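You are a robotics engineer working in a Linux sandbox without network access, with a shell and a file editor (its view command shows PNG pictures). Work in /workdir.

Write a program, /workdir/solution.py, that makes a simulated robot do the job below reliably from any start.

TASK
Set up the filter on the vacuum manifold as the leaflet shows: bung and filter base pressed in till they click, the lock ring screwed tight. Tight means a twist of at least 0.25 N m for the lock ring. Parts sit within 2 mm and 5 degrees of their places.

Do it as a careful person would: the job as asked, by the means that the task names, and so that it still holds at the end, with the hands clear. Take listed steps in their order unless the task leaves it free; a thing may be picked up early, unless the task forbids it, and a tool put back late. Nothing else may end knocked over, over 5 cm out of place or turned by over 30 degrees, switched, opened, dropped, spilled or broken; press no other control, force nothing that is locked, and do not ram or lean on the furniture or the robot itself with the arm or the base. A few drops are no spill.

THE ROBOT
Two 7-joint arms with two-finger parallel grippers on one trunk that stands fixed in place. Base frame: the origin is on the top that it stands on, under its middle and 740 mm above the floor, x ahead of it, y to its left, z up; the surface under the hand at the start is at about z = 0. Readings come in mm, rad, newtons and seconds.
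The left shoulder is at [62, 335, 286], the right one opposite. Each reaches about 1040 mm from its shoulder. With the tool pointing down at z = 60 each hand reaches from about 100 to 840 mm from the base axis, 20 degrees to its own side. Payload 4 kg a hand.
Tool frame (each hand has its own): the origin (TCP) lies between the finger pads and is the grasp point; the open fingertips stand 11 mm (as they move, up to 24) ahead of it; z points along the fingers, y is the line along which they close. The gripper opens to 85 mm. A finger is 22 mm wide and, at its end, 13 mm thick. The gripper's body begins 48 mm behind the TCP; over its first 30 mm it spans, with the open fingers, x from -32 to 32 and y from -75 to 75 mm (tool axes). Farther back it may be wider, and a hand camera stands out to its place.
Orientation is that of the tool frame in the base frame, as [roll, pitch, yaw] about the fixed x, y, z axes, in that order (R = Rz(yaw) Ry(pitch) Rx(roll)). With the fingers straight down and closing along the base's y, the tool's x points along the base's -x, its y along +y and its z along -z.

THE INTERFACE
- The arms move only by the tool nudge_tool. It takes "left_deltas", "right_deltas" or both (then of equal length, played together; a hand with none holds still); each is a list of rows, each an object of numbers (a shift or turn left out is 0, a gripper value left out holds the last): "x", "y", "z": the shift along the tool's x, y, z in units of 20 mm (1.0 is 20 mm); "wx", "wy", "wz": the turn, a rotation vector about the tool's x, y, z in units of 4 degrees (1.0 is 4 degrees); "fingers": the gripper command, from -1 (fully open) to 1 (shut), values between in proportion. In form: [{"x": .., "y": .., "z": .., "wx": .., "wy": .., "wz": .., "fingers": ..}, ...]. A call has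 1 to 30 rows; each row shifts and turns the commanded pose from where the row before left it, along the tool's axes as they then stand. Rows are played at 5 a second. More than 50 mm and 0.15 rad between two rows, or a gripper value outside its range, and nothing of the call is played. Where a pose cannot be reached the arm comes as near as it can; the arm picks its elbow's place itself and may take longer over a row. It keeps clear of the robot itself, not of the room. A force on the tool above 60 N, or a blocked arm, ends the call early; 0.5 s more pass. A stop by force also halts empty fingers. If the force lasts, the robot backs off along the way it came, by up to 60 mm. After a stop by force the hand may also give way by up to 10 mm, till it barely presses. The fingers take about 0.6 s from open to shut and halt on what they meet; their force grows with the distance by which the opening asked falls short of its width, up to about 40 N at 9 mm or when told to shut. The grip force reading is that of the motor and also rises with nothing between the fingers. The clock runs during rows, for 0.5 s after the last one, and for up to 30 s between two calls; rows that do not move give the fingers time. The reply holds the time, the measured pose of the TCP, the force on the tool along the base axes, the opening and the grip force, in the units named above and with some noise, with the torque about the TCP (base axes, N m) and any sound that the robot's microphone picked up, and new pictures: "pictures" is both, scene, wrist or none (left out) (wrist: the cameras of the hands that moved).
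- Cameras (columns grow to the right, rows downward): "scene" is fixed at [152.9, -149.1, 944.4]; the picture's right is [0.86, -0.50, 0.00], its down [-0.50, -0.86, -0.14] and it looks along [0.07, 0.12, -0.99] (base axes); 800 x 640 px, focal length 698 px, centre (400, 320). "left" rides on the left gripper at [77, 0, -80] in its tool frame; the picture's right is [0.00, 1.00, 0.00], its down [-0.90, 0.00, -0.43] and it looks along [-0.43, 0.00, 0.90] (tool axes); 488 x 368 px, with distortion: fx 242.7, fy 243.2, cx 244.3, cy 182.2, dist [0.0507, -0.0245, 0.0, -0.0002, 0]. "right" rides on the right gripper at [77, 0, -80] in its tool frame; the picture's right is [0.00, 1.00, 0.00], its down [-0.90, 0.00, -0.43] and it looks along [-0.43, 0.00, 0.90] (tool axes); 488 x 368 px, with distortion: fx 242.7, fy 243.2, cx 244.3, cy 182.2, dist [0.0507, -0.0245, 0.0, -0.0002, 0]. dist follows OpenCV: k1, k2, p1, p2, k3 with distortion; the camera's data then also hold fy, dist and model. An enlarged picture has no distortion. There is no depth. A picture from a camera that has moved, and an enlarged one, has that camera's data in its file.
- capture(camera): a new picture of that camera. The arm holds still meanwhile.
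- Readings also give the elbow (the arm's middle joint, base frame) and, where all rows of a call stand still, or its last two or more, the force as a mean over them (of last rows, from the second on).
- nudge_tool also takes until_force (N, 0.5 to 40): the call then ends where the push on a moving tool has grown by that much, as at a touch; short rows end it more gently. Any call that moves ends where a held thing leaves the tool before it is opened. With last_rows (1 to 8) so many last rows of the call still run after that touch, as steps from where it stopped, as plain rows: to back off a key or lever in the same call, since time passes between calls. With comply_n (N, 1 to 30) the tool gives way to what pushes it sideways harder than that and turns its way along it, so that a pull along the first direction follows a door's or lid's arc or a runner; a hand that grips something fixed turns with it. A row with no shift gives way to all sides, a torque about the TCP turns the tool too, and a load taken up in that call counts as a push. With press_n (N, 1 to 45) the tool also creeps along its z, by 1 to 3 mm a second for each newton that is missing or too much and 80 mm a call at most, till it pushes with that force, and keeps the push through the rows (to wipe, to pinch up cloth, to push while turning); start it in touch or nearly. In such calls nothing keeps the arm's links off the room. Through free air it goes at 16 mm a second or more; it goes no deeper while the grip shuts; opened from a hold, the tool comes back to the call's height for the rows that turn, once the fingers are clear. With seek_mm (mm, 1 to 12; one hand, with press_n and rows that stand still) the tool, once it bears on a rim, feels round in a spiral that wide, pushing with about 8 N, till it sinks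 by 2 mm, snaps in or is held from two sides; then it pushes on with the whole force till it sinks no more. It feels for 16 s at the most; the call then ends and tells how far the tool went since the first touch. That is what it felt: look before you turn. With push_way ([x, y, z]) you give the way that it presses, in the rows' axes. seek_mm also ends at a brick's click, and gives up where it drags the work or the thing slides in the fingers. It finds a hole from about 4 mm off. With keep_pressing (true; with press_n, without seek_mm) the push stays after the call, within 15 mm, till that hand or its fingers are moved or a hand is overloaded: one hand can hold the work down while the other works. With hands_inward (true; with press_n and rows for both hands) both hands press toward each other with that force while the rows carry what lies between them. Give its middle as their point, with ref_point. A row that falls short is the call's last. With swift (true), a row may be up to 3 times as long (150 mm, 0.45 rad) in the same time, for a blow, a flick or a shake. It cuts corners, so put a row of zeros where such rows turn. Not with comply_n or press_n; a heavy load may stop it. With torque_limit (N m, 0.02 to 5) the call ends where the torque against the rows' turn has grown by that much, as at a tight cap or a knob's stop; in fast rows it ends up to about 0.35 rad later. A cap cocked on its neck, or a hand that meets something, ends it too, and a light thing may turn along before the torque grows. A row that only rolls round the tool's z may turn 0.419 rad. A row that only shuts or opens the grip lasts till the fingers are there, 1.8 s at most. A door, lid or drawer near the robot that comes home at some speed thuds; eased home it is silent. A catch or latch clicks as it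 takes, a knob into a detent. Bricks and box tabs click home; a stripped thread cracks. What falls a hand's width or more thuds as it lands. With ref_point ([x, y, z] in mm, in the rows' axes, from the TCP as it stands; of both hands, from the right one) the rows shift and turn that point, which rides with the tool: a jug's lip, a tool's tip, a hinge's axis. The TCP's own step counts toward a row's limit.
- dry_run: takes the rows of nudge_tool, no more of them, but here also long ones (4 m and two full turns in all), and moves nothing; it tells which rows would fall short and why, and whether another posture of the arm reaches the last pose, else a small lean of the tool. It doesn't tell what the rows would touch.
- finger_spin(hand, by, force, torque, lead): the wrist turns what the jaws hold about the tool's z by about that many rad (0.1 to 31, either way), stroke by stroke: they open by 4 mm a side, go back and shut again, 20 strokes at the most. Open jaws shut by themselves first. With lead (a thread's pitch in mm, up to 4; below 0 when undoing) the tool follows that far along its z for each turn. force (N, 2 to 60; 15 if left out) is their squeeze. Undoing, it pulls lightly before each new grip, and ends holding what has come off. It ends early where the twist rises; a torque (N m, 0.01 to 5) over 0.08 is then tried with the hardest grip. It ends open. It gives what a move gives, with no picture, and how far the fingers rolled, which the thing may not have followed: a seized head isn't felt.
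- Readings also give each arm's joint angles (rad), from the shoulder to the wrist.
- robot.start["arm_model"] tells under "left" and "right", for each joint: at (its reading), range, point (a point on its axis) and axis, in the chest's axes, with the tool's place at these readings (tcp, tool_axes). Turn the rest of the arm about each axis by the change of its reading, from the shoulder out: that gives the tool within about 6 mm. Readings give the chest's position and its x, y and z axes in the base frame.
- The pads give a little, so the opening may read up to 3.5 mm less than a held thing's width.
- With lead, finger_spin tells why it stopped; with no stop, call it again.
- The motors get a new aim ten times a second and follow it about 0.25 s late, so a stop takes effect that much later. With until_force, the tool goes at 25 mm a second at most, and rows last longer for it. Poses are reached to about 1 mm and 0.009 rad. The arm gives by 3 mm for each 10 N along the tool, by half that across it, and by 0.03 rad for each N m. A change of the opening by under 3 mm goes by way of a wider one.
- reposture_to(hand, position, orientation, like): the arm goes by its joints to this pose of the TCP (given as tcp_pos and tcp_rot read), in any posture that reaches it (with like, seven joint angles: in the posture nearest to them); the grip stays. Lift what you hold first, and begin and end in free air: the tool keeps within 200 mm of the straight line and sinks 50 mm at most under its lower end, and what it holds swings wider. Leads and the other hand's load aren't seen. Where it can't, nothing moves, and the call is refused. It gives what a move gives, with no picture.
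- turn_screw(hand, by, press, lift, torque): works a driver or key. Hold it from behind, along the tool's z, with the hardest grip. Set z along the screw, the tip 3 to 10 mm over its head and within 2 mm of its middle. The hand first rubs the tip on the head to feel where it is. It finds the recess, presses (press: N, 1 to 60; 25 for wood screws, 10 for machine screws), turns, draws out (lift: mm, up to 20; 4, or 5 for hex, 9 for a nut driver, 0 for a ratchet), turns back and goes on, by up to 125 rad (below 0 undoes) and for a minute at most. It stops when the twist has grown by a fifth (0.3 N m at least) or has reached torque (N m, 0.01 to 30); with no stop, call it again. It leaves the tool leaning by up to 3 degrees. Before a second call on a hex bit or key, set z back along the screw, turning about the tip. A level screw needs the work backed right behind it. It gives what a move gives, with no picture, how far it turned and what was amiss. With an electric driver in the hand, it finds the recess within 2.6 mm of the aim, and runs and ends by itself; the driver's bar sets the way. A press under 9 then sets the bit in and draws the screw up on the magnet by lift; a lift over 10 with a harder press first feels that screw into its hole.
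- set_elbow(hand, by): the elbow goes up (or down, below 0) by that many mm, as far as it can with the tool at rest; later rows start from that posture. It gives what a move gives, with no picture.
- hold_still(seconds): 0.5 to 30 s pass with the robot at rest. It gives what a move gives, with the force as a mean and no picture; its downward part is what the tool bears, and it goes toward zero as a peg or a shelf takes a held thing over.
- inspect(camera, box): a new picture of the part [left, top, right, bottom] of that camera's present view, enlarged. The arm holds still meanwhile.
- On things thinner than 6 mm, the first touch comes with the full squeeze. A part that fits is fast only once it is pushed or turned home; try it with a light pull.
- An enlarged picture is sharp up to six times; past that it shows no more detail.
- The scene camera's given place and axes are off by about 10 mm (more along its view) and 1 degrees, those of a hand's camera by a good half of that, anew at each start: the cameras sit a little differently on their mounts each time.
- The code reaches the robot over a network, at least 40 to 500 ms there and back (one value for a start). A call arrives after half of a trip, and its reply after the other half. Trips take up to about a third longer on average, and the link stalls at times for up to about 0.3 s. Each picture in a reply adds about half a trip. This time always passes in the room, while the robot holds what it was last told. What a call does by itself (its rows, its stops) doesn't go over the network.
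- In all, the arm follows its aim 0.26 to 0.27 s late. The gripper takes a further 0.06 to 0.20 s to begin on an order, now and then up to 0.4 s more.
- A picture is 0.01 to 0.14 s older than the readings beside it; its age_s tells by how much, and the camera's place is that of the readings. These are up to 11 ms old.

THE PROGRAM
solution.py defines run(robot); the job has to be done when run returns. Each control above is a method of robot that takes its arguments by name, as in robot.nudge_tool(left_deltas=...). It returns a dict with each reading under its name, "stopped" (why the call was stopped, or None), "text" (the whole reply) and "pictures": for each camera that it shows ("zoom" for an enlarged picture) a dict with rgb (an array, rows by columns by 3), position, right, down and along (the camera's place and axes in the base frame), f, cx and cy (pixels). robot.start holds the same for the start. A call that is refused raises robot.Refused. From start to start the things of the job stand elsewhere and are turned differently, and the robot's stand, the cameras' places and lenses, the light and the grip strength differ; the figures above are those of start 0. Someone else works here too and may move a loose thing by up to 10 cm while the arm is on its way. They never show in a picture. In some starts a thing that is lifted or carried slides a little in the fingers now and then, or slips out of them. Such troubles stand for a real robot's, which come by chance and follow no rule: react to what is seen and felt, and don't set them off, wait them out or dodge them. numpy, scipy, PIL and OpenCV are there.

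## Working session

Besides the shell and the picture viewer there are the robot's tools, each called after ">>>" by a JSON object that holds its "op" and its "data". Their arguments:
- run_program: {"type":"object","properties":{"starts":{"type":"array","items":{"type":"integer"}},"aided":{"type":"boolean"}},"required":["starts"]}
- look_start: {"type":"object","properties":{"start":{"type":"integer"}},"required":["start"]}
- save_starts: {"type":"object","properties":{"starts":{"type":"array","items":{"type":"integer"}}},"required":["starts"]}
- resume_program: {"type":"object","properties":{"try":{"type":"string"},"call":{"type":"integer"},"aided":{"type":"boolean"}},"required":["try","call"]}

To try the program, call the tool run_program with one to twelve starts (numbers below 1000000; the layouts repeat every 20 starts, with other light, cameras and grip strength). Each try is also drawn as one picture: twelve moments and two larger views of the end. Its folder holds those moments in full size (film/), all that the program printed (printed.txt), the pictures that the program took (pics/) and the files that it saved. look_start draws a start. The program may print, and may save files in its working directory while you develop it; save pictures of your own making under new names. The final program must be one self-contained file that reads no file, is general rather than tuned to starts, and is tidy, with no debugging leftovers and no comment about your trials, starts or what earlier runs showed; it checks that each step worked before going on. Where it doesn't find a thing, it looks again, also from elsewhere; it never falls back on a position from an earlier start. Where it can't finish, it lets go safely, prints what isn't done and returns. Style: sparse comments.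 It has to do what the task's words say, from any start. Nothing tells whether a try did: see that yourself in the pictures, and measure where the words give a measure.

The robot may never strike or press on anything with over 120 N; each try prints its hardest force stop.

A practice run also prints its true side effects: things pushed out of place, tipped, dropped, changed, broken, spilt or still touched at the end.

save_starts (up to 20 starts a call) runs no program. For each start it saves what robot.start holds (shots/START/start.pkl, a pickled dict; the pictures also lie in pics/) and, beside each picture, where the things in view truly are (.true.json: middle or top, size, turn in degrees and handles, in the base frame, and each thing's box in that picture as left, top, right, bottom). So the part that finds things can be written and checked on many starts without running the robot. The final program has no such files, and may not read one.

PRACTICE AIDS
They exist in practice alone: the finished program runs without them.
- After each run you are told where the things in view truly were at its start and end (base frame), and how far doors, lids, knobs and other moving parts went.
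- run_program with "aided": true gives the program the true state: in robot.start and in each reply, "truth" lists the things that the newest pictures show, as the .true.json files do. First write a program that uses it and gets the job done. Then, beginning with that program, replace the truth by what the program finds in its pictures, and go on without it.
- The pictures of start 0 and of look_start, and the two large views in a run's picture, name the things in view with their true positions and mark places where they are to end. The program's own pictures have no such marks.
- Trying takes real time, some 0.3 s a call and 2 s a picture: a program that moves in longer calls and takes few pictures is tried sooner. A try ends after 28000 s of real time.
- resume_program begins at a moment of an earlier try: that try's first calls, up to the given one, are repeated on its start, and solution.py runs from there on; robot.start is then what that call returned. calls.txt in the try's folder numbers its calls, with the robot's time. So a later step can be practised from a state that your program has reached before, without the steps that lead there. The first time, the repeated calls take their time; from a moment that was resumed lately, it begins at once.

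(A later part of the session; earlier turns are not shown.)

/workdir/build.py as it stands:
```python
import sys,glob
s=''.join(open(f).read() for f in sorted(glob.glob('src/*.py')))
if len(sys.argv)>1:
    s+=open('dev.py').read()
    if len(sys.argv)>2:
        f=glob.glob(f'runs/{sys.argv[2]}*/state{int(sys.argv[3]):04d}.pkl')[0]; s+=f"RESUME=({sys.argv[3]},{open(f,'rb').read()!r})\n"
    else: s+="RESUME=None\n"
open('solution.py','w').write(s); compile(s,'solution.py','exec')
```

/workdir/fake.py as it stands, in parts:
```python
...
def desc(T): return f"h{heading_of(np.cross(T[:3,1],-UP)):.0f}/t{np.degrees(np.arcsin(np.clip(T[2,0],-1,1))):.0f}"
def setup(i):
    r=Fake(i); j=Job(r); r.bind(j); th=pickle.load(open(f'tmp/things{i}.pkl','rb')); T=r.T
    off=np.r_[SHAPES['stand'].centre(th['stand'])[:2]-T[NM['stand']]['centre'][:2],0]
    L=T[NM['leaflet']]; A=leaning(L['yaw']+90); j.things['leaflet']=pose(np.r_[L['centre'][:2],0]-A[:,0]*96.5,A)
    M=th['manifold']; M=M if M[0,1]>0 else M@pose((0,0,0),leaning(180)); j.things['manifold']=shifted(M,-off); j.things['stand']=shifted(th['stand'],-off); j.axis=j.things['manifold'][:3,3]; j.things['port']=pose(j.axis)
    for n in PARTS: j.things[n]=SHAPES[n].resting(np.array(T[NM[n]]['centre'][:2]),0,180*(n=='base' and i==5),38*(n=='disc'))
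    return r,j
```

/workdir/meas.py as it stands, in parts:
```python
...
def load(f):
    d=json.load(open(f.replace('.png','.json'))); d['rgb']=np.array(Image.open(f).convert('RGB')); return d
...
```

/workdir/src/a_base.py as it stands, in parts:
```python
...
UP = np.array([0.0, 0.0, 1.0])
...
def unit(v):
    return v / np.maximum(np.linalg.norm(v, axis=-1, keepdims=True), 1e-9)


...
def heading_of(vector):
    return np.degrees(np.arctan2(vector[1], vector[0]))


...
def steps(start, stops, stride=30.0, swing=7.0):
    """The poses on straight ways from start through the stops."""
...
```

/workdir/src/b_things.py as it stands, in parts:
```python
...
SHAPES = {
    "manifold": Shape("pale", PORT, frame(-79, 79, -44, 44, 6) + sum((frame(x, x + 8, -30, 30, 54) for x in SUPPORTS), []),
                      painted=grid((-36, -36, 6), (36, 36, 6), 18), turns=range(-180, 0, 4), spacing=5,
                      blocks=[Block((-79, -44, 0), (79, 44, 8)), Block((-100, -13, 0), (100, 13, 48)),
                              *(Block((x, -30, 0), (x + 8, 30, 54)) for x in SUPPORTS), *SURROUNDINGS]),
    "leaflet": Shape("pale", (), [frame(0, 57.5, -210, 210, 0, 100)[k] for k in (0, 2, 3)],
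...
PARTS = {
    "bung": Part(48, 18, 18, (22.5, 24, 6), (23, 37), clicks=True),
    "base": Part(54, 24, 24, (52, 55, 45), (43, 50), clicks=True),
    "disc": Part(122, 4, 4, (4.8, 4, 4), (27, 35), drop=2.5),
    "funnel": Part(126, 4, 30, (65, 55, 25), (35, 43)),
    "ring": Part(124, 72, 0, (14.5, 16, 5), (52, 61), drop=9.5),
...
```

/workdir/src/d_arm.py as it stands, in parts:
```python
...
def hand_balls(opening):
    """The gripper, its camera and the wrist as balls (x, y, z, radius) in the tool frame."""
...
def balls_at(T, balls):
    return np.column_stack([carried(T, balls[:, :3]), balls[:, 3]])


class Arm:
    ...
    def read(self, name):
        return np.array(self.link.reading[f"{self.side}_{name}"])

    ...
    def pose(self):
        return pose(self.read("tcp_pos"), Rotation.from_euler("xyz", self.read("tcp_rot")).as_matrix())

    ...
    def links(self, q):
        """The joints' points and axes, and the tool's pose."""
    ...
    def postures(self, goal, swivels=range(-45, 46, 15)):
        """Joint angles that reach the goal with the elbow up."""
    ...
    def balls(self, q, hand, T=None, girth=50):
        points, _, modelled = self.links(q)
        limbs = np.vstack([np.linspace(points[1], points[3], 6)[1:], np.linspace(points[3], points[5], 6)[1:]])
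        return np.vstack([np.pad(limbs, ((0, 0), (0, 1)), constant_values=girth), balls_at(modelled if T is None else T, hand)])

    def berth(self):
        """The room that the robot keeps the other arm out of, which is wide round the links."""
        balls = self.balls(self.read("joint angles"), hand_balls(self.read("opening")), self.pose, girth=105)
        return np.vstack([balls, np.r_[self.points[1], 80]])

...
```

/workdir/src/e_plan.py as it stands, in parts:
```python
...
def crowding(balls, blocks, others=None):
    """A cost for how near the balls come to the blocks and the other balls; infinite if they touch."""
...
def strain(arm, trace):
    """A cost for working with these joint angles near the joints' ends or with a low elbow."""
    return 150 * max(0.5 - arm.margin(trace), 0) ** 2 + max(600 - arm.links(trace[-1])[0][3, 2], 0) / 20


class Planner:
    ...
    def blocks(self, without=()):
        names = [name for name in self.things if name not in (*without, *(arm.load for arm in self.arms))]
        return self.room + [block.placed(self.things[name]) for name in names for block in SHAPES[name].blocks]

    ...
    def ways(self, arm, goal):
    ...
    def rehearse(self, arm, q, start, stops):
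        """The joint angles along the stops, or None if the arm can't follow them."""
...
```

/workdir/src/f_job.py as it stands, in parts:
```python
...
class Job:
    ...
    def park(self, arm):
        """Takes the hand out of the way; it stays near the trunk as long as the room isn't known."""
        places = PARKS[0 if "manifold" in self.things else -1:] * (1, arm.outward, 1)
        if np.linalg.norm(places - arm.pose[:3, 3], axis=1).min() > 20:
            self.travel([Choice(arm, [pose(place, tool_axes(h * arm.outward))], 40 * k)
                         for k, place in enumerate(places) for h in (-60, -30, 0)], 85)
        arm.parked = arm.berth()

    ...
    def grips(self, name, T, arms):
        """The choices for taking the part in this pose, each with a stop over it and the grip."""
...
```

```bash
cd /workdir && python3 build.py dev && cat > t28.py <<'E'
from fake import *
i,name=int(sys.argv[1]),sys.argv[2]
r,j=setup(i)
for a in j.arms: j.park(a)
for n in PARTS:
    if n==name: break
    j.things[n]=pose(j.axis+UP*PARTS[n].seat); j.stack.append(n)
P=j.planner; op=2*SHAPES[name].radius+14; hand=hand_balls(op); blocks=P.blocks(); fewer=P.blocks([name])
for c in j.grips(name,j.things[name],j.arms):
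    h=round(heading_of(np.cross(c.stops[1][:3,1],-UP)))
    if c.cost>0 or h%45: continue
    arm=c.arm; balls=np.vstack([balls_at(T,hand) for T in steps(c.stops[0],c.stops,15)]); out=f'{arm.side} {desc(c.stops[1])} hand {crowding(balls,fewer,arm.other.berth()):.0f} post {len(arm.postures(c.stops[-1]))} '
    for way in P.ways(arm,c.stops[0]) if arm.postures(c.stops[-1]) else ():
        there=P.rehearse(arm,arm.read('joint angles'),arm.pose,way); work=None if there is None else P.rehearse(arm,there[-1],c.stops[0],c.stops)
        if work is None: out+='| - '; continue
        B=np.vstack([arm.balls(q,hand) for q in there[2:]]+[arm.balls(q,hand[:0]) for q in work])
        out+=f"| {'J' if len(way)>1 and isinstance(way[1],Posture) else ''} b{crowding(B,blocks):.0f} o{crowding(B,[],arm.other.berth()):.0f} s{strain(arm,work):.0f} "
    print(out[:230])
E
OMP_NUM_THREADS=1 python3 t28.py 12 ring
```

```text
left h0/t0 hand 10 post 25 |  binf o0 s3 | - 
right h0/t0 hand 10 post 0 
left h45/t0 hand 10 post 25 |  binf o0 s3 | - 
right h45/t0 hand 10 post 0 
left h90/t0 hand 10 post 21 |  binf o0 s7 | - 
right h90/t0 hand 10 post 0 
left h135/t0 hand 10 post 19 |  binf o0 s4 | - 
right h135/t0 hand 10 post 0 
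left h180/t0 hand 10 post 25 |  binf o0 s4 | - 
right h180/t0 hand 10 post 0 
left h-135/t0 hand 10 post 25 |  binf o0 s3 | - 
right h-135/t0 hand 10 post 0 
left h-90/t0 hand 10 post 21 |  binf o0 s3 | - 
right h-90/t0 hand 10 post 0 
left h-45/t0 hand 10 post 19 |  binf o0 s3 | - 
right h-45/t0 hand 10 post 0 
```

```bash
cd /workdir && cat > t27.py <<'E'
from fake import *
r,j=setup(12)
def dev(arm,q,p):
    tr=np.linspace(q,p,30); L=[arm.links(x) for x in tr]; P=np.array([l[2][:3,3] for l in L]); S=np.linspace(P[0],P[-1],30)
    d=unit(P[-1]-P[0]); s=np.clip((P-P[0])@d,0,np.linalg.norm(P[-1]-P[0]))
    B=np.vstack([arm.balls(x,hand_balls(57)) for x in tr])
    return dict(near=round(np.linalg.norm(P-P[0]-s[:,None]*d,axis=1).max()),timed=round(np.linalg.norm(P-S,axis=1).max()),sink=round(min(P[0,2],P[-1,2])-P[:,2].min()),room=round(crowding(B,j.planner.blocks()),0),xmax=P[:,0].max().round(),ymin=P[:,1].min().round())
a=j.arms[1]; q=np.array([-1.8,-0.56,-1.69,1.76,-0.37,1.74,0.49])
for p in ([0.62,0.53,0,1.29,-0.25,1.67,-0.59],[0.4,0.32,-0.21,1.47,-0.18,1.72,-0.6],[0.57,0.31,0.03,1.47,-0.23,1.74,-0.53],[0.25,0.37,-0.07,1.57,-0.1,1.63,-0.3],[0.06,0.59,-1.55,1.85,1.04,1.45,1.29]): print(dev(a,q,np.array(p)))
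o=pickle.load(open('runs/040_start43/out.pkl','rb')); a=j.arms[0]
D=[(dev(a,x[3],x[4]),x[7],abs(x[3]-x[4]).max()) for x in o]
print(sorted((d['timed'],d['sink'],round(t/m,1)) for d,t,m in D if d['timed']>150))
print(np.percentile([t/m for d,t,m in D if d['timed']<150 and d['sink']<40 and m>1.5],[5,50,95]))
E
python3 t27.py
```

```text
{'near': 143, 'timed': 150, 'sink': 0, 'room': 0.0, 'xmax': np.float64(357.0), 'ymin': np.float64(-201.0)}
{'near': 100, 'timed': 101, 'sink': 0, 'room': 0.0, 'xmax': np.float64(299.0), 'ymin': np.float64(-201.0)}
{'near': 105, 'timed': 107, 'sink': 0, 'room': 0.0, 'xmax': np.float64(301.0), 'ymin': np.float64(-201.0)}
{'near': 107, 'timed': 110, 'sink': 0, 'room': 0.0, 'xmax': np.float64(351.0), 'ymin': np.float64(-227.0)}
{'near': 79, 'timed': 147, 'sink': 0, 'room': 0.0, 'xmax': np.float64(362.0), 'ymin': np.float64(-248.0)}
[(163, 31, np.float64(3.4)), (172, 45, np.float64(3.3)), (323, 0, np.float64(4.4)), (333, 0, np.float64(3.2)), (338, 0, np.float64(3.3)), (338, 0, np.float64(3.3)), (348, 4, np.float64(3.4)), (351, 0, np.float64(3.6)), (355, 83, np.float64(3.5)), (362, 0, np.float64(4.0)), (380, 3, np.float64(3.5)), (381, 0, np.float64(3.2))]
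[2.96 3.23 3.55]
```

```bash
cd /workdir; ls; wc -l src/*.py; cat src/a_base.py src/b_things.py
```

```text
build.py
dev.py
e1.py
e2.py
e3.py
e4.py
e5.py
e6.py
e7.py
e8.py
ed.py
fake.py
lg.sh
meas.py
mont.py
pics
runs
shots
solution.py
src
start0
t10.py
t11.py
t12.py
t13.py
t14.py
t15.py
t16.py
t17.py
t18.py
t19.py
t2.py
t20.py
t21.py
t22.py
t23.py
t24.py
t25.py
t26.py
t27.py
t28.py
t3.py
t4.py
t5.py
t6.py
t7.py
t8.py
t9.py
t_kin.py
tmp
tv.py
x0.py
x1.py
x2.py
x3.py
x4.py
  103 src/a_base.py
  137 src/b_things.py
  130 src/c_view.py
  175 src/d_arm.py
  151 src/e_plan.py
  512 src/f_job.py
 1208 total
"""Sets up the vacuum filter: bung, base, disc, funnel and lock ring, in the leaflet's order.

Lengths are in mm, forces in N, headings and tilts in degrees. Poses are 4 x 4 matrices.
"""
from collections import namedtuple
from contextlib import suppress
from itertools import product

import cv2
import numpy as np
from scipy.optimize import least_squares
from scipy.spatial.distance import cdist
from scipy.spatial.transform import Rotation

UP = np.array([0.0, 0.0, 1.0])


class Failed(Exception):
    """A step could not be done."""


class NoWay(Failed):
    """The arm has no free way to go where it should."""


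class Stopped(Failed):
    """The arm met something on its way."""


def unit(v):
    return v / np.maximum(np.linalg.norm(v, axis=-1, keepdims=True), 1e-9)


def ramp(x, low, high):
    return np.clip((x - low) / (high - low), 0, 1)


def turn(vector):
    return cv2.Rodrigues(np.asarray(vector, float))[0]


def turn_of(matrix):
    return Rotation.from_matrix(matrix).as_rotvec()


def pose(place, axes=np.eye(3)):
    T = np.eye(4)
    T[:3, :3], T[:3, 3] = axes, place
    return T


def leaning(heading, tilt=0):
    """Axes whose z leans by tilt from the vertical toward the heading."""
    return turn(UP * np.radians(heading)) @ turn([0, np.radians(tilt), 0])


def tool_axes(heading, tilt=0):
    """Fingers down, raised by tilt toward the heading; the camera is on the heading's side."""
    return leaning(heading, -tilt) @ np.diag([1.0, -1.0, -1.0])


def shifted(T, by):
    return pose(T[:3, 3] + by, T[:3, :3])


def at_height(T, z):
    return shifted(T, UP * (z - T[2, 3]))


def carried(T, points):
    return points @ T[:3, :3].T + T[:3, 3]


def tilt_of(T):
    return np.degrees(np.arccos(np.clip(T[2, 2], -1, 1)))


def heading_of(vector):
    return np.degrees(np.arctan2(vector[1], vector[0]))


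def angle_between(A, B):
    return np.degrees(np.linalg.norm(turn_of(B[:3, :3] @ A[:3, :3].T)))


def between(A, B, share):
    swing = turn(share * turn_of(B[:3, :3] @ A[:3, :3].T))
    return pose(A[:3, 3] + share * (B[:3, 3] - A[:3, 3]), swing @ A[:3, :3])


def steps(start, stops, stride=30.0, swing=7.0):
    """The poses on straight ways from start through the stops."""
    way = []
    for stop in stops:
        length = np.linalg.norm(stop[:3, 3] - start[:3, 3])
        count = int(np.ceil(max(length / stride, angle_between(start, stop) / swing, 1e-3)))
        way += [between(start, stop, k / count) for k in range(1, count + 1)]
        start = stop
    return way


def grid(low, high, step):
    return np.array(list(product(*(np.arange(a, b + 1e-6, step) for a, b in zip(low, high)))))


# ---------------------------------------------------------------- the things

class Block:
    """Room that something takes up: a box, widened by a radius round its z. Soft blocks are partly empty."""

    def __init__(self, low, high, radius=0.0, T=np.eye(4), soft=False):
        self.low, self.high, self.radius, self.T, self.soft = np.array(low), np.array(high), radius, T, soft

    def placed(self, T):
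        return Block(self.low, self.high, self.radius, T @ self.T, self.soft)

    def gaps(self, points):
        local = (points - self.T[:3, 3]) @ self.T[:3, :3]
        out = np.maximum(self.low - local, local - self.high)
        level = np.linalg.norm(np.maximum(out[:, :2], 0), axis=1) + np.minimum(out[:, :2].max(1), 0) - self.radius
        return np.hypot(np.maximum(level, 0), np.maximum(out[:, 2], 0)) + np.minimum(np.maximum(level, out[:, 2]), 0)


def frame(x0, x1, y0, y1, z0, z1=None):
    z1 = z0 if z1 is None else z1
    corners = np.array([[x0, y0, z0], [x1, y0, z1], [x1, y1, z1], [x0, y1, z0]], float)
    return list(zip(corners, np.roll(corners, -1, 0)))


class Shape:
    """A thing's look: a profile (radius, height) turned about z, straight edges, and where its paint is and isn't."""

    def __init__(self, paint, profile=(), edges=(), painted=(), bare=(), blocks=(), tilts=(0,), turns=(0,), spacing=2.5):
        self.paint, self.edges, self.tilts, self.turns, self.spacing = paint, edges, tilts, turns, spacing
        self.profile = np.array(profile, float).reshape(-1, 2)
        self.painted, self.bare = (np.array(points, float).reshape(-1, 3) for points in (painted, bare))
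        self.radius, self.height = self.profile.max(0, initial=0)
        self.middle = UP * self.height / 2
        self.blocks = blocks or [Block((0, 0, 0), (0, 0, self.height), self.radius)]
        self.solid = np.zeros((1000, 400), np.uint8)
        if len(profile) > 2 and paint != "glass":
            cv2.fillPoly(self.solid, [np.rint(self.profile * 10).astype(np.int32) + [0, 20]], 1)
            self.solid = cv2.erode(self.solid, np.ones((5, 5), np.uint8))

    def above(self, z):
        profile, shown = np.maximum(self.profile, (0, z)), self.profile[:, 1] > z
        return Shape(self.paint, profile[shown | np.roll(shown, 1) | np.roll(shown, -1)], spacing=self.spacing)

    def span(self, T):
        """The lowest and the highest z that it reaches in this pose."""
        middle, spread = T[2, 3] + self.profile[:, 1] * T[2, 2], self.profile[:, 0] * np.hypot(*T[:2, 2])
        return (middle - spread).min(initial=1e4), (middle + spread).max(initial=0)

    def resting(self, spot, heading, tilt, floor):
        """The pose in which it rests on the floor with its middle over the spot."""
        axes = leaning(heading, tilt)
        drop = -self.span(pose((0, 0, 0), axes))[0] if tilt else 0
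        return pose([*(spot - (axes @ self.middle)[:2]), floor + drop], axes)

    def centre(self, T):
        return carried(T, self.middle)

    def in_sight(self, points, eye):
        if not self.solid.any():
            return np.ones(len(points), bool)
        x, y, z = np.float32(points.T[..., None] + unit(eye - points).T[..., None] * np.arange(1, 45) ** 1.5 / 3) * 10
        return ~cv2.remap(self.solid, cv2.magnitude(x, y), z + 20, cv2.INTER_NEAREST).any(1)

    def outline(self, T, eye):
        """Points on the edges that the eye sees, their directions, and points on the painted faces."""
        eye = carried(np.linalg.inv(T), eye)
        points, ways, faces, lines = [], [], [self.painted], list(self.edges)
        for (r, z), (r1, z1) in zip(self.profile, np.roll(self.profile, -1, 0)):
            a = np.linspace(0, 2 * np.pi, int(2 * np.pi * r / self.spacing), endpoint=False)
            out = np.column_stack([np.cos(a), np.sin(a), 0 * a])
            points.append(out * r + UP * z)
            ways.append(out[:, [1, 0, 2]] * (-1, 1, 0))
            if abs(r1 - r) + abs(z1 - z) > 2.5 and not len(self.painted):
                faces.append(out[::2] * (r + r1) / 2 + UP * (z + z1) / 2)
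            if z1 - z > 3:
                cosine = (r + (eye[2] - z) * (r1 - r) / (z1 - z)) / max(np.hypot(*eye[:2]), 1e-6)
                for side in (-1, 1) if abs(cosine) < 1 else ():
                    a = np.arctan2(eye[1], eye[0]) + side * np.arccos(cosine)
                    out = np.array([np.cos(a), np.sin(a), 0])
                    lines.append((out * r + UP * z, out * r1 + UP * z1))
        for a, b in lines:
            count = max(1, int(np.linalg.norm(b - a) / self.spacing))
            points.append(a + (b - a) * ((np.arange(count) + 0.5) / count)[:, None])
            ways.append(np.tile(unit(b - a), (count, 1)))
        points, ways, faces = np.vstack(points), np.vstack(ways), np.vstack(faces)
        seen = self.in_sight(points, eye)
        return carried(T, points[seen]), ways[seen] @ T[:3, :3].T, carried(T, faces[self.in_sight(faces, eye)])


PORT_TOP = 66.0
PORT = [(16.95, PORT_TOP), (14.2, PORT_TOP)]
SUPPORTS = (-59, 51)
# The manifold's y points to the wall behind it. Other work takes up the bench on either side.
SURROUNDINGS = [Block((-2000, 385, -100), (2000, 2000, 2000)), Block((560, -2000, -100), (2000, 2000, 270), soft=True),
                *(Block((-2000, y, -100), (x, 2000, z), soft=True)
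                  for x, y, z in ((-330, -135, 66), (-277, -25, 108), (-330, 45, 140), (-450, 160, 270)))]
SHAPES = {
    "manifold": Shape("pale", PORT, frame(-79, 79, -44, 44, 6) + sum((frame(x, x + 8, -30, 30, 54) for x in SUPPORTS), []),
                      painted=grid((-36, -36, 6), (36, 36, 6), 18), turns=range(-180, 0, 4), spacing=5,
                      blocks=[Block((-79, -44, 0), (79, 44, 8)), Block((-100, -13, 0), (100, 13, 48)),
                              *(Block((x, -30, 0), (x + 8, 30, 54)) for x in SUPPORTS), *SURROUNDINGS]),
    "leaflet": Shape("pale", (), [frame(0, 57.5, -210, 210, 0, 100)[k] for k in (0, 2, 3)],
                     painted=grid((6, -190, 10), (6, 190, 10), 20),
                     bare=grid((-12, -190, 0), (-12, 190, 0), 20), turns=range(-90, 91, 3), spacing=8,
                     blocks=[Block((0, -210, -100), (150, 210, 306), T=pose((0, 0, 0), leaning(0, 30)))]),
    "stand": Shape("white", (), frame(-65.5, 65.5, -30.5, 30.5, 30), painted=grid((-60, -24, 30), (60, 24, 30), 24),
                   blocks=[Block((-65, -30, 0), (65, 30, 32))], turns=range(0, 180, 4), spacing=5),
    "port": Shape("pale", PORT, spacing=1.2),
    "bung": Shape("red", [(12, 0), (13.5, 3), (13.5, 18), (16.95, 18), (16.95, 30), (6.5, 30), (5.3, 28.8), (5.3, 0)],
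                  tilts=(0, 180, 77), spacing=2),
    "base": Shape("white", [(5, 0), (5, 22), (23.45, 36), (23.45, 72), (17.1, 72), (16.5, 68), (2.85, 68), (2.85, 0)],
                  tilts=(0, 180, 90)),
    "disc": Shape("yellow", [(15.9, 0.8), (15.9, 7), (15.2, 8), (0, 8), (0, 0.8)], spacing=2),
    "funnel": Shape("glass", [(23.3, 0.3), (23.3, 4), (19.55, 4), (19.55, 85), (16.5, 85), (16.5, 1.2)],
                    tilts=(0, 180, 92.6), spacing=3),
    "ring": Shape("blue", [(28.7, 0), (28.7, 21), (20.2, 21), (20.2, 15), (24.2, 15), (24.2, 0)], tilts=(0, 180, 90)),
}

# seat: the height of its foot when put on. entry: how far it goes down after meeting the part below.
# hidden: how much of it is then out of sight. waists: where the fingertips hold it when it stands upright, lies,
# or is upside down. widths: what the opening may then read. drop: how far short of its seat the hand has to stop.
Part = namedtuple("Part", "seat entry hidden waists widths drop clicks", defaults=(0, False))
PARTS = {
    "bung": Part(48, 18, 18, (22.5, 24, 6), (23, 37), clicks=True),
    "base": Part(54, 24, 24, (52, 55, 45), (43, 50), clicks=True),
    "disc": Part(122, 4, 4, (4.8, 4, 4), (27, 35), drop=2.5),
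    "funnel": Part(126, 4, 30, (65, 55, 25), (35, 43)),
    "ring": Part(124, 72, 0, (14.5, 16, 5), (52, 61), drop=9.5),
}
PLATE_TOP, STAND_TOP, POST_TOP = 6.0, 30.0, 38.0
RING_HOME, PITCH, TWIST = 115.0, 3.0, 0.38

# The table and the robot's own stand.
ROOM = [Block((-2000, -2000, -100), (2000, 2000, 0)), Block((0, 0, 0), (0, 0, 38), 52),
        Block((-100, -26, 0), (70, 26, 106)), Block((-60, 0, 0), (0, 0, 1000), 22)]
```

```bash
cd /workdir; cat src/d_arm.py
```

```text
# ---------------------------------------------------------------- the arms

class Link:
    """The robot's controls, with its newest readings and all that it has heard."""

    def __init__(self, robot):
        self.robot, self.reading, self.sounds = robot, dict(robot.start), []

    def call(self, control, **arguments):
        reply = getattr(self.robot, control)(**arguments)
        self.reading.update(reply)
        for line in reply["text"].splitlines():
            if line.startswith("heard:"):
                self.sounds += line.replace(",", " ").split()[1:]
        return reply

    def zoom(self, camera, middle=(0, 0), half=1e4):
        size = np.array(self.robot.start["pictures"][camera]["rgb"].shape[1::-1])
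        half = np.clip(half, size.min() / 12, size / 2)
        middle = np.clip(middle, half, size - half)
        box = np.rint([*(middle - half), *(middle + half)]).astype(int).tolist()
        return self.call("inspect", camera=camera, box=box)["pictures"]["zoom"]


def hand_balls(opening):
    """The gripper, its camera and the wrist as balls (x, y, z, radius) in the tool frame."""
    tip, half = np.interp(opening, (0, 47, 70, 85), (24, 22, 17, 11)), opening / 2
    sides = [(x, half + 6.5, tip - back, 7) for x in (-5, 5) for back in (7, 20)]
    sides += [(0, half + 13, tip - 42, 14), (0, 49 + opening / 7, -42, 15), (0, 25, -45, 19), (0, 40, -72, 23), (57, 26, -152, 30)]
    middle = [(0, 0, -80, 32), (83, 0, -100, 25), (-36, 0, -102, 24), (0, 0, -112, 40)]
    middle += [(0, 0, z, 46) for z in (-155, -205, -255, -309)]
    return np.array(middle + [(x, s * y, z, r) for x, y, z, r in sides for s in (-1, 1)], float)


def balls_at(T, balls):
    return np.column_stack([carried(T, balls[:, :3]), balls[:, 3]])


class Arm:
    def __init__(self, link, side):
        self.link, self.side, self.outward = link, side, 1 if side == "left" else -1
        start = link.robot.start
        model, chest = start["arm_model"][side], pose(start["chest position"], np.transpose(start["chest axes"]))
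        self.rest, self.ranges = np.array(model["at"]), np.array(model["range"])
        self.points, self.axes = carried(chest, np.array(model["point"])), unit(model["axis"] @ chest[:3, :3].T)
        self.tool = chest @ pose(model["tcp"], Rotation.from_matrix(np.transpose(model["tool_axes"])).as_matrix())
        self.lens = start["pictures"][side]
        self.mount, self.mount_error = np.linalg.inv(self.pose) @ camera_of(self.lens), np.eye(4)
        self.force, self.load, self.grip, self.width = np.zeros(3), None, None, None
        self.other, self.parked, self.leans, self.halted_at = None, None, False, None

    def read(self, name):
        return np.array(self.link.reading[f"{self.side}_{name}"])

    @property
    def pose(self):
        return pose(self.read("tcp_pos"), Rotation.from_euler("xyz", self.read("tcp_rot")).as_matrix())

    @property
    def camera(self):
        return self.pose @ self.mount @ self.mount_error

    def links(self, q):
        """The joints' points and axes, and the tool's pose."""
        R, t, points, axes = np.eye(3), np.zeros(3), np.empty((7, 3)), np.empty((7, 3))
        for i in range(7):
            points[i], axes[i] = R @ self.points[i] + t, R @ self.axes[i]
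            R = R @ turn(self.axes[i] * (q[i] - self.rest[i]))
            t = points[i] - R @ self.points[i]
        return points, axes, pose(t, R) @ self.tool

    def solve(self, q, goal):
        for _ in range(2):
            points, axes, T = self.links(q)
            J = np.vstack([np.cross(axes, T[:3, 3] - points).T / 1000, axes.T])
            error = np.r_[(goal[:3, 3] - T[:3, 3]) / 1000, turn_of(goal[:3, :3] @ T[:3, :3].T)]
            q = q + J.T @ np.linalg.solve(J @ J.T + 1e-6 * np.eye(6), error)
        return q

    def margin(self, q):
        return min((q - self.ranges[:, 0]).min(), (self.ranges[:, 1] - q).min())

    def postures(self, goal, swivels=range(-45, 46, 15)):
        """Joint angles that reach the goal with the elbow up."""
        points, axes, straight = self.links(np.zeros(7))
        shoulder, (upper, fore, hand) = points[1], np.diff([*points[[1, 3, 5], 2], straight[2, 3]])
        wrist = goal[:3, 3] - hand * goal[:3, 2]
        span, way = np.linalg.norm(wrist - shoulder), unit(wrist - shoulder)
        if not abs(upper - fore) < span < upper + fore:
            return []
        bend = np.arccos((span ** 2 - upper ** 2 - fore ** 2) / (2 * upper * fore))
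        rise = np.arctan2(fore * np.sin(bend), upper + fore * np.cos(bend))

        def zyz(M, s):
            return np.arctan2(s * M[1, 2], s * M[0, 2]), s * np.arccos(M[2, 2].clip(-1, 1)), np.arctan2(s * M[2, 1], -s * M[2, 0])

        found = []
        for swivel, s, t in product(np.radians(swivels), (1, -1), (1, -1)):
            y = turn(way * swivel) @ unit(np.cross(UP, way))
            z = turn(-y * rise) @ way
            top = np.column_stack([np.cross(y, z), y, z])
            rest = (top @ turn([0, bend, 0])).T @ goal[:3, :3] @ straight[:3, :3].T
            found.append(np.r_[zyz(top, s), bend, zyz(rest, t)] * np.round(axes[:, 1] + axes[:, 2]))
        return [self.solve(q, goal) for q in found if self.margin(q) > 0.1]

    def balls(self, q, hand, T=None, girth=50):
        points, _, modelled = self.links(q)
        limbs = np.vstack([np.linspace(points[1], points[3], 6)[1:], np.linspace(points[3], points[5], 6)[1:]])
        return np.vstack([np.pad(limbs, ((0, 0), (0, 1)), constant_values=girth), balls_at(modelled if T is None else T, hand)])

    def berth(self):
        """The room that the robot keeps the other arm out of, which is wide round the links."""
        balls = self.balls(self.read("joint angles"), hand_balls(self.read("opening")), self.pose, girth=105)
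        return np.vstack([balls, np.r_[self.points[1], 80]])

    def play(self, way, opening=None, rest=0, **options):
        """Takes the tool from where it is through the poses; gives why it was stopped, if it was."""
        rows, start = [], self.pose
        for A, B in zip([start] + way, way):
            step = np.linalg.inv(A) @ B
            values = np.r_[step[:3, 3] / 20, np.degrees(turn_of(step[:3, :3])) / 4]
            rows.append(dict(zip(("x", "y", "z", "wx", "wy", "wz"), values.tolist())))
        rows += [{"x": 0.0} for _ in range(rest)]
        if opening is not None:
            rows[0]["fingers"] = float(1 - 2 * opening / 85)
        for k in range(0, len(rows), 30):
            reply = self.link.call("nudge_tool", **{f"{self.side}_deltas": rows[k:k + 30]}, **options)
            self.force = np.array(reply.get(f"{self.side}_mean force", reply[f"{self.side}_force"]))
            leant, self.leans = self.leans, "leant on" in reply["text"]
            self.check_load()
            if self.leans and not leant:
                self.back_off([start] + way)
            if reply["stopped"]:
                return reply["stopped"]

    def back_off(self, way):
        """Goes back a little along the way on which it has met something."""
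        self.halted_at = self.pose
        k = np.argmin([np.linalg.norm((T - self.pose)[:3, 3]) + angle_between(T, self.pose) for T in way])
        self.play(steps(self.pose, way[max(k - 2, 0):max(k, 1)][::-1], 10), rest=2)
        raise Stopped(f"the {self.side} arm met something")

    def move(self, stops, stride=30.0, **options):
        way = [self.pose] + steps(self.pose, stops, stride)
        if self.play(way[1:], rest=2, **options):
            self.back_off(way)
        if np.linalg.norm(self.pose[:3, 3] - stops[-1][:3, 3]) > 15:
            raise Failed(f"the {self.side} hand didn't get there")

    def shift(self, by, stride=30.0, **options):
        return self.play(steps(self.pose, [shifted(self.pose, by)], stride), rest=3, **options)

    def fingers(self, opening):
        self.play([], opening, rest=1)

    def pinch(self, name, opening=0):
        before, (least, most) = self.read("opening"), PARTS[name].widths
        self.fingers(opening)
        if not least < self.read("opening") < most:
            self.fingers(before)
            raise Failed(f"the fingers missed the {name}")

    def check_load(self):
        if self.load and self.read("opening") < self.width - 5:
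            name, self.load = self.load, None
            self.fingers(self.width + 12)
            raise Failed(f"the {name} slipped out of the fingers")

    def look(self, point, radius=1e4):
        seen = carried(np.linalg.inv(self.camera), point)
        scale = self.lens["f"] / max(seen[2], 1)
        picture = self.link.zoom(self.side, seen[:2] * scale + (self.lens["cx"], self.lens["cy"]), radius * scale)
        return View(picture, self.camera)
```

```bash
cd /workdir; cat src/e_plan.py
```

```text
# ---------------------------------------------------------------- finding ways

Choice = namedtuple("Choice", "arm stops cost", defaults=(0.0,))
Posture = namedtuple("Posture", "pose joints")
HIGH = 340.0


def crowding(balls, blocks, others=None):
    """A cost for how near the balls come to the blocks and the other balls; infinite if they touch."""
    cost = 0.0
    gaps = [((block.gaps(balls[:, :3]) - balls[:, 3]).min(), block.soft) for block in blocks]
    if others is not None:
        gaps.append(((cdist(balls[:, :3], others[:, :3]) - balls[:, 3:] - others[:, 3]).min(), False))
    for gap, soft in gaps:
        cost += max(30 - gap, 0) ** 2 / 15 + (0 if gap > 1 else 20 * (1 - gap) if soft else np.inf)
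    return cost


def strain(arm, trace):
    """A cost for working with these joint angles near the joints' ends or with a low elbow."""
    return 150 * max(0.5 - arm.margin(trace), 0) ** 2 + max(600 - arm.links(trace[-1])[0][3, 2], 0) / 20


class Planner:
    """Picks among ways to do a thing the one that keeps clearest of the room and of the joints' ends."""

    def __init__(self, arms, things):
        self.arms, self.things, self.refused, self.failed, self.latest = arms, things, [], [], []
        self.room = ROOM + [Block((0, 0, 0), (0, 0, 200), 58, pose(arm.points[1] * (1, 1, 0))) for arm in arms]

    def blocks(self, without=()):
        names = [name for name in self.things if name not in (*without, *(arm.load for arm in self.arms))]
        return self.room + [block.placed(self.things[name]) for name in names for block in SHAPES[name].blocks]

    def staleness(self, T):
        """A cost that makes another attempt differ from those that failed."""
        return 80 * sum(np.linalg.norm((T - old)[:3, 3]) < 25 and angle_between(T, old) < 25 for old in self.failed)

    def foresee(self, choices, hand, blocks):
        """A rough cost for the best of some later choices, whatever the way there."""
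        best = np.inf
        for arm, stops, cost in choices:
            promising = cost + crowding(balls_at(stops[-1], hand), blocks) < best
            for q in arm.postures(stops[-1], (0,)) if promising else ():
                if self.rehearse(arm, q, stops[-1], stops[:1]) is not None:
                    best = min(best, cost + strain(arm, q[None]) + crowding(arm.balls(q, hand), blocks, arm.other.parked))
        return best

    def ways(self, arm, goal):
        start, q = arm.pose, arm.read("joint angles")
        low = max(start[2, 3], goal[2, 3])
        yield [goal]
        for z in sorted({low, max(low, (low + HIGH) / 2), max(low, HIGH)}):
            yield [at_height(start, z), at_height(goal, z), goal]
        for z in sorted({max(low, HIGH - 80), max(low, HIGH)}):
            gate = at_height(goal, z)
            postures = [p for p in arm.postures(gate) if not any(np.allclose(p, r, atol=0.2) for r in self.refused)]
            postures.sort(key=lambda p: np.linalg.norm(p - q) / 2 + abs(p[2]) - 4 * min(arm.margin(p), 0.7))
            for p in postures[:4]:
                yield [at_height(start, z), Posture(gate, p), goal]

    def rehearse(self, arm, q, start, stops):
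        """The joint angles along the stops, or None if the arm can't follow them."""
        trace = [q]
        for stop in stops:
            if isinstance(stop, Posture):
                trace += list(np.linspace(trace[-1], stop.joints, 20)[1:])
                start = stop.pose
                continue
            for T in steps(start, [stop]):
                trace.append(arm.solve(trace[-1], T))
                if abs(trace[-1] - trace[-2]).max() > 0.4 or arm.margin(trace[-1]) < min(0.07, arm.margin(q) - 0.01):
                    return None
            start = stop
        return np.array(trace)

    def plan(self, choices, opening, touching=()):
        """The best choice and the way to its first stop. Its stops may come near the things named in touching."""
        hand = hand_balls(opening)
        blocks, fewer = self.blocks(), self.blocks(touching)
        others = {arm: arm.other.berth() for arm in self.arms}
        ranked = []
        for choice in choices:
            balls = np.vstack([balls_at(T, hand) for T in steps(choice.stops[0], choice.stops, 15)])
            ranked.append((choice.cost + self.staleness(choice.stops[0]) + crowding(balls, fewer, others[choice.arm]), choice))
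        ranked.sort(key=lambda r: r[0] + angle_between(r[1].arm.pose, r[1].stops[0]) / 30)
        best, worked = (np.inf, None, None), 0
        for cost, choice in ranked:
            arm, stops = choice.arm, choice.stops
            if cost >= best[0] or worked > 15 or not arm.postures(stops[-1]):
                continue
            laden = hand
            if arm.load:
                shape = SHAPES[arm.load]
                load = [(0, 0, k * shape.height, np.hypot(shape.radius, shape.height / 4)) for k in (0.25, 0.75)]
                laden = np.vstack([hand, balls_at(arm.grip, np.array(load))])
            for way in self.ways(arm, stops[0]):
                by_joints = any(isinstance(stop, Posture) for stop in way)
                if cost + 15 * by_joints >= best[0]:
                    break
                there = self.rehearse(arm, arm.read("joint angles"), arm.pose, way)
                work = None if there is None else self.rehearse(arm, there[-1], stops[0], stops)
                if work is None:
                    continue
                balls = [arm.balls(q, laden) for q in there[min(2, len(there) - 1):]]
                balls += [arm.balls(q, hand[:0]) for q in work]
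                total = (cost + 15 * by_joints + crowding(np.vstack(balls), blocks, others[arm])
                         + 2 * np.linalg.norm(np.diff(there, axis=0), axis=1).sum()
                         + 20 * max(0.3 - arm.margin(there), 0) + strain(arm, work))
                worked += total < np.inf
                best = min(best, (total, choice, way), key=lambda b: b[0])
        if best[1] is None:
            raise NoWay("there is no free way for the hand")
        return best[1:]

    def follow(self, arm, stops, opening=None):
        """Moves through what should be free air. If it isn't, the arm keeps away from that place from then on."""
        try:
            arm.move(stops, opening=opening)
        except Stopped:
            self.room.append(Block((0, 0, -80), (0, 0, -80), 5, arm.halted_at, soft=True))
            raise

    def withdraw(self, arm):
        """Draws the hand back along its fingers till it is clear of everything."""
        hand, blocks = hand_balls(arm.read("opening")), self.blocks()
        for back in range(0, 151, 15):
            T = arm.pose @ pose(UP * -back)
            if crowding(balls_at(T, hand), blocks, arm.other.berth()) < np.inf:
                return arm.move([T], stride=10) if back else None

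    def travel(self, choices, opening=None, touching=()):
        """Brings an arm to the first stop of the best choice, which it gives."""
        for _ in range(4):
            choice, way = self.plan(choices, opening or choices[0].arm.read("opening"), touching)
            arm, self.latest = choice.arm, choice.stops[:1]
            if len(way) > 1 and isinstance(way[1], Posture):
                gate, joints = way[1]
                self.follow(arm, way[:1])
                try:
                    arm.link.call("reposture_to", hand=arm.side, position=gate[:3, 3].tolist(), like=joints.tolist(),
                                  orientation=Rotation.from_matrix(gate[:3, :3]).as_euler("xyz").tolist())
                except arm.link.robot.Refused:
                    self.refused.append(joints)
                    continue
                way = way[2:]
            self.follow(arm, way, opening)
            return choice
        raise NoWay("the arm can't change its posture")
```

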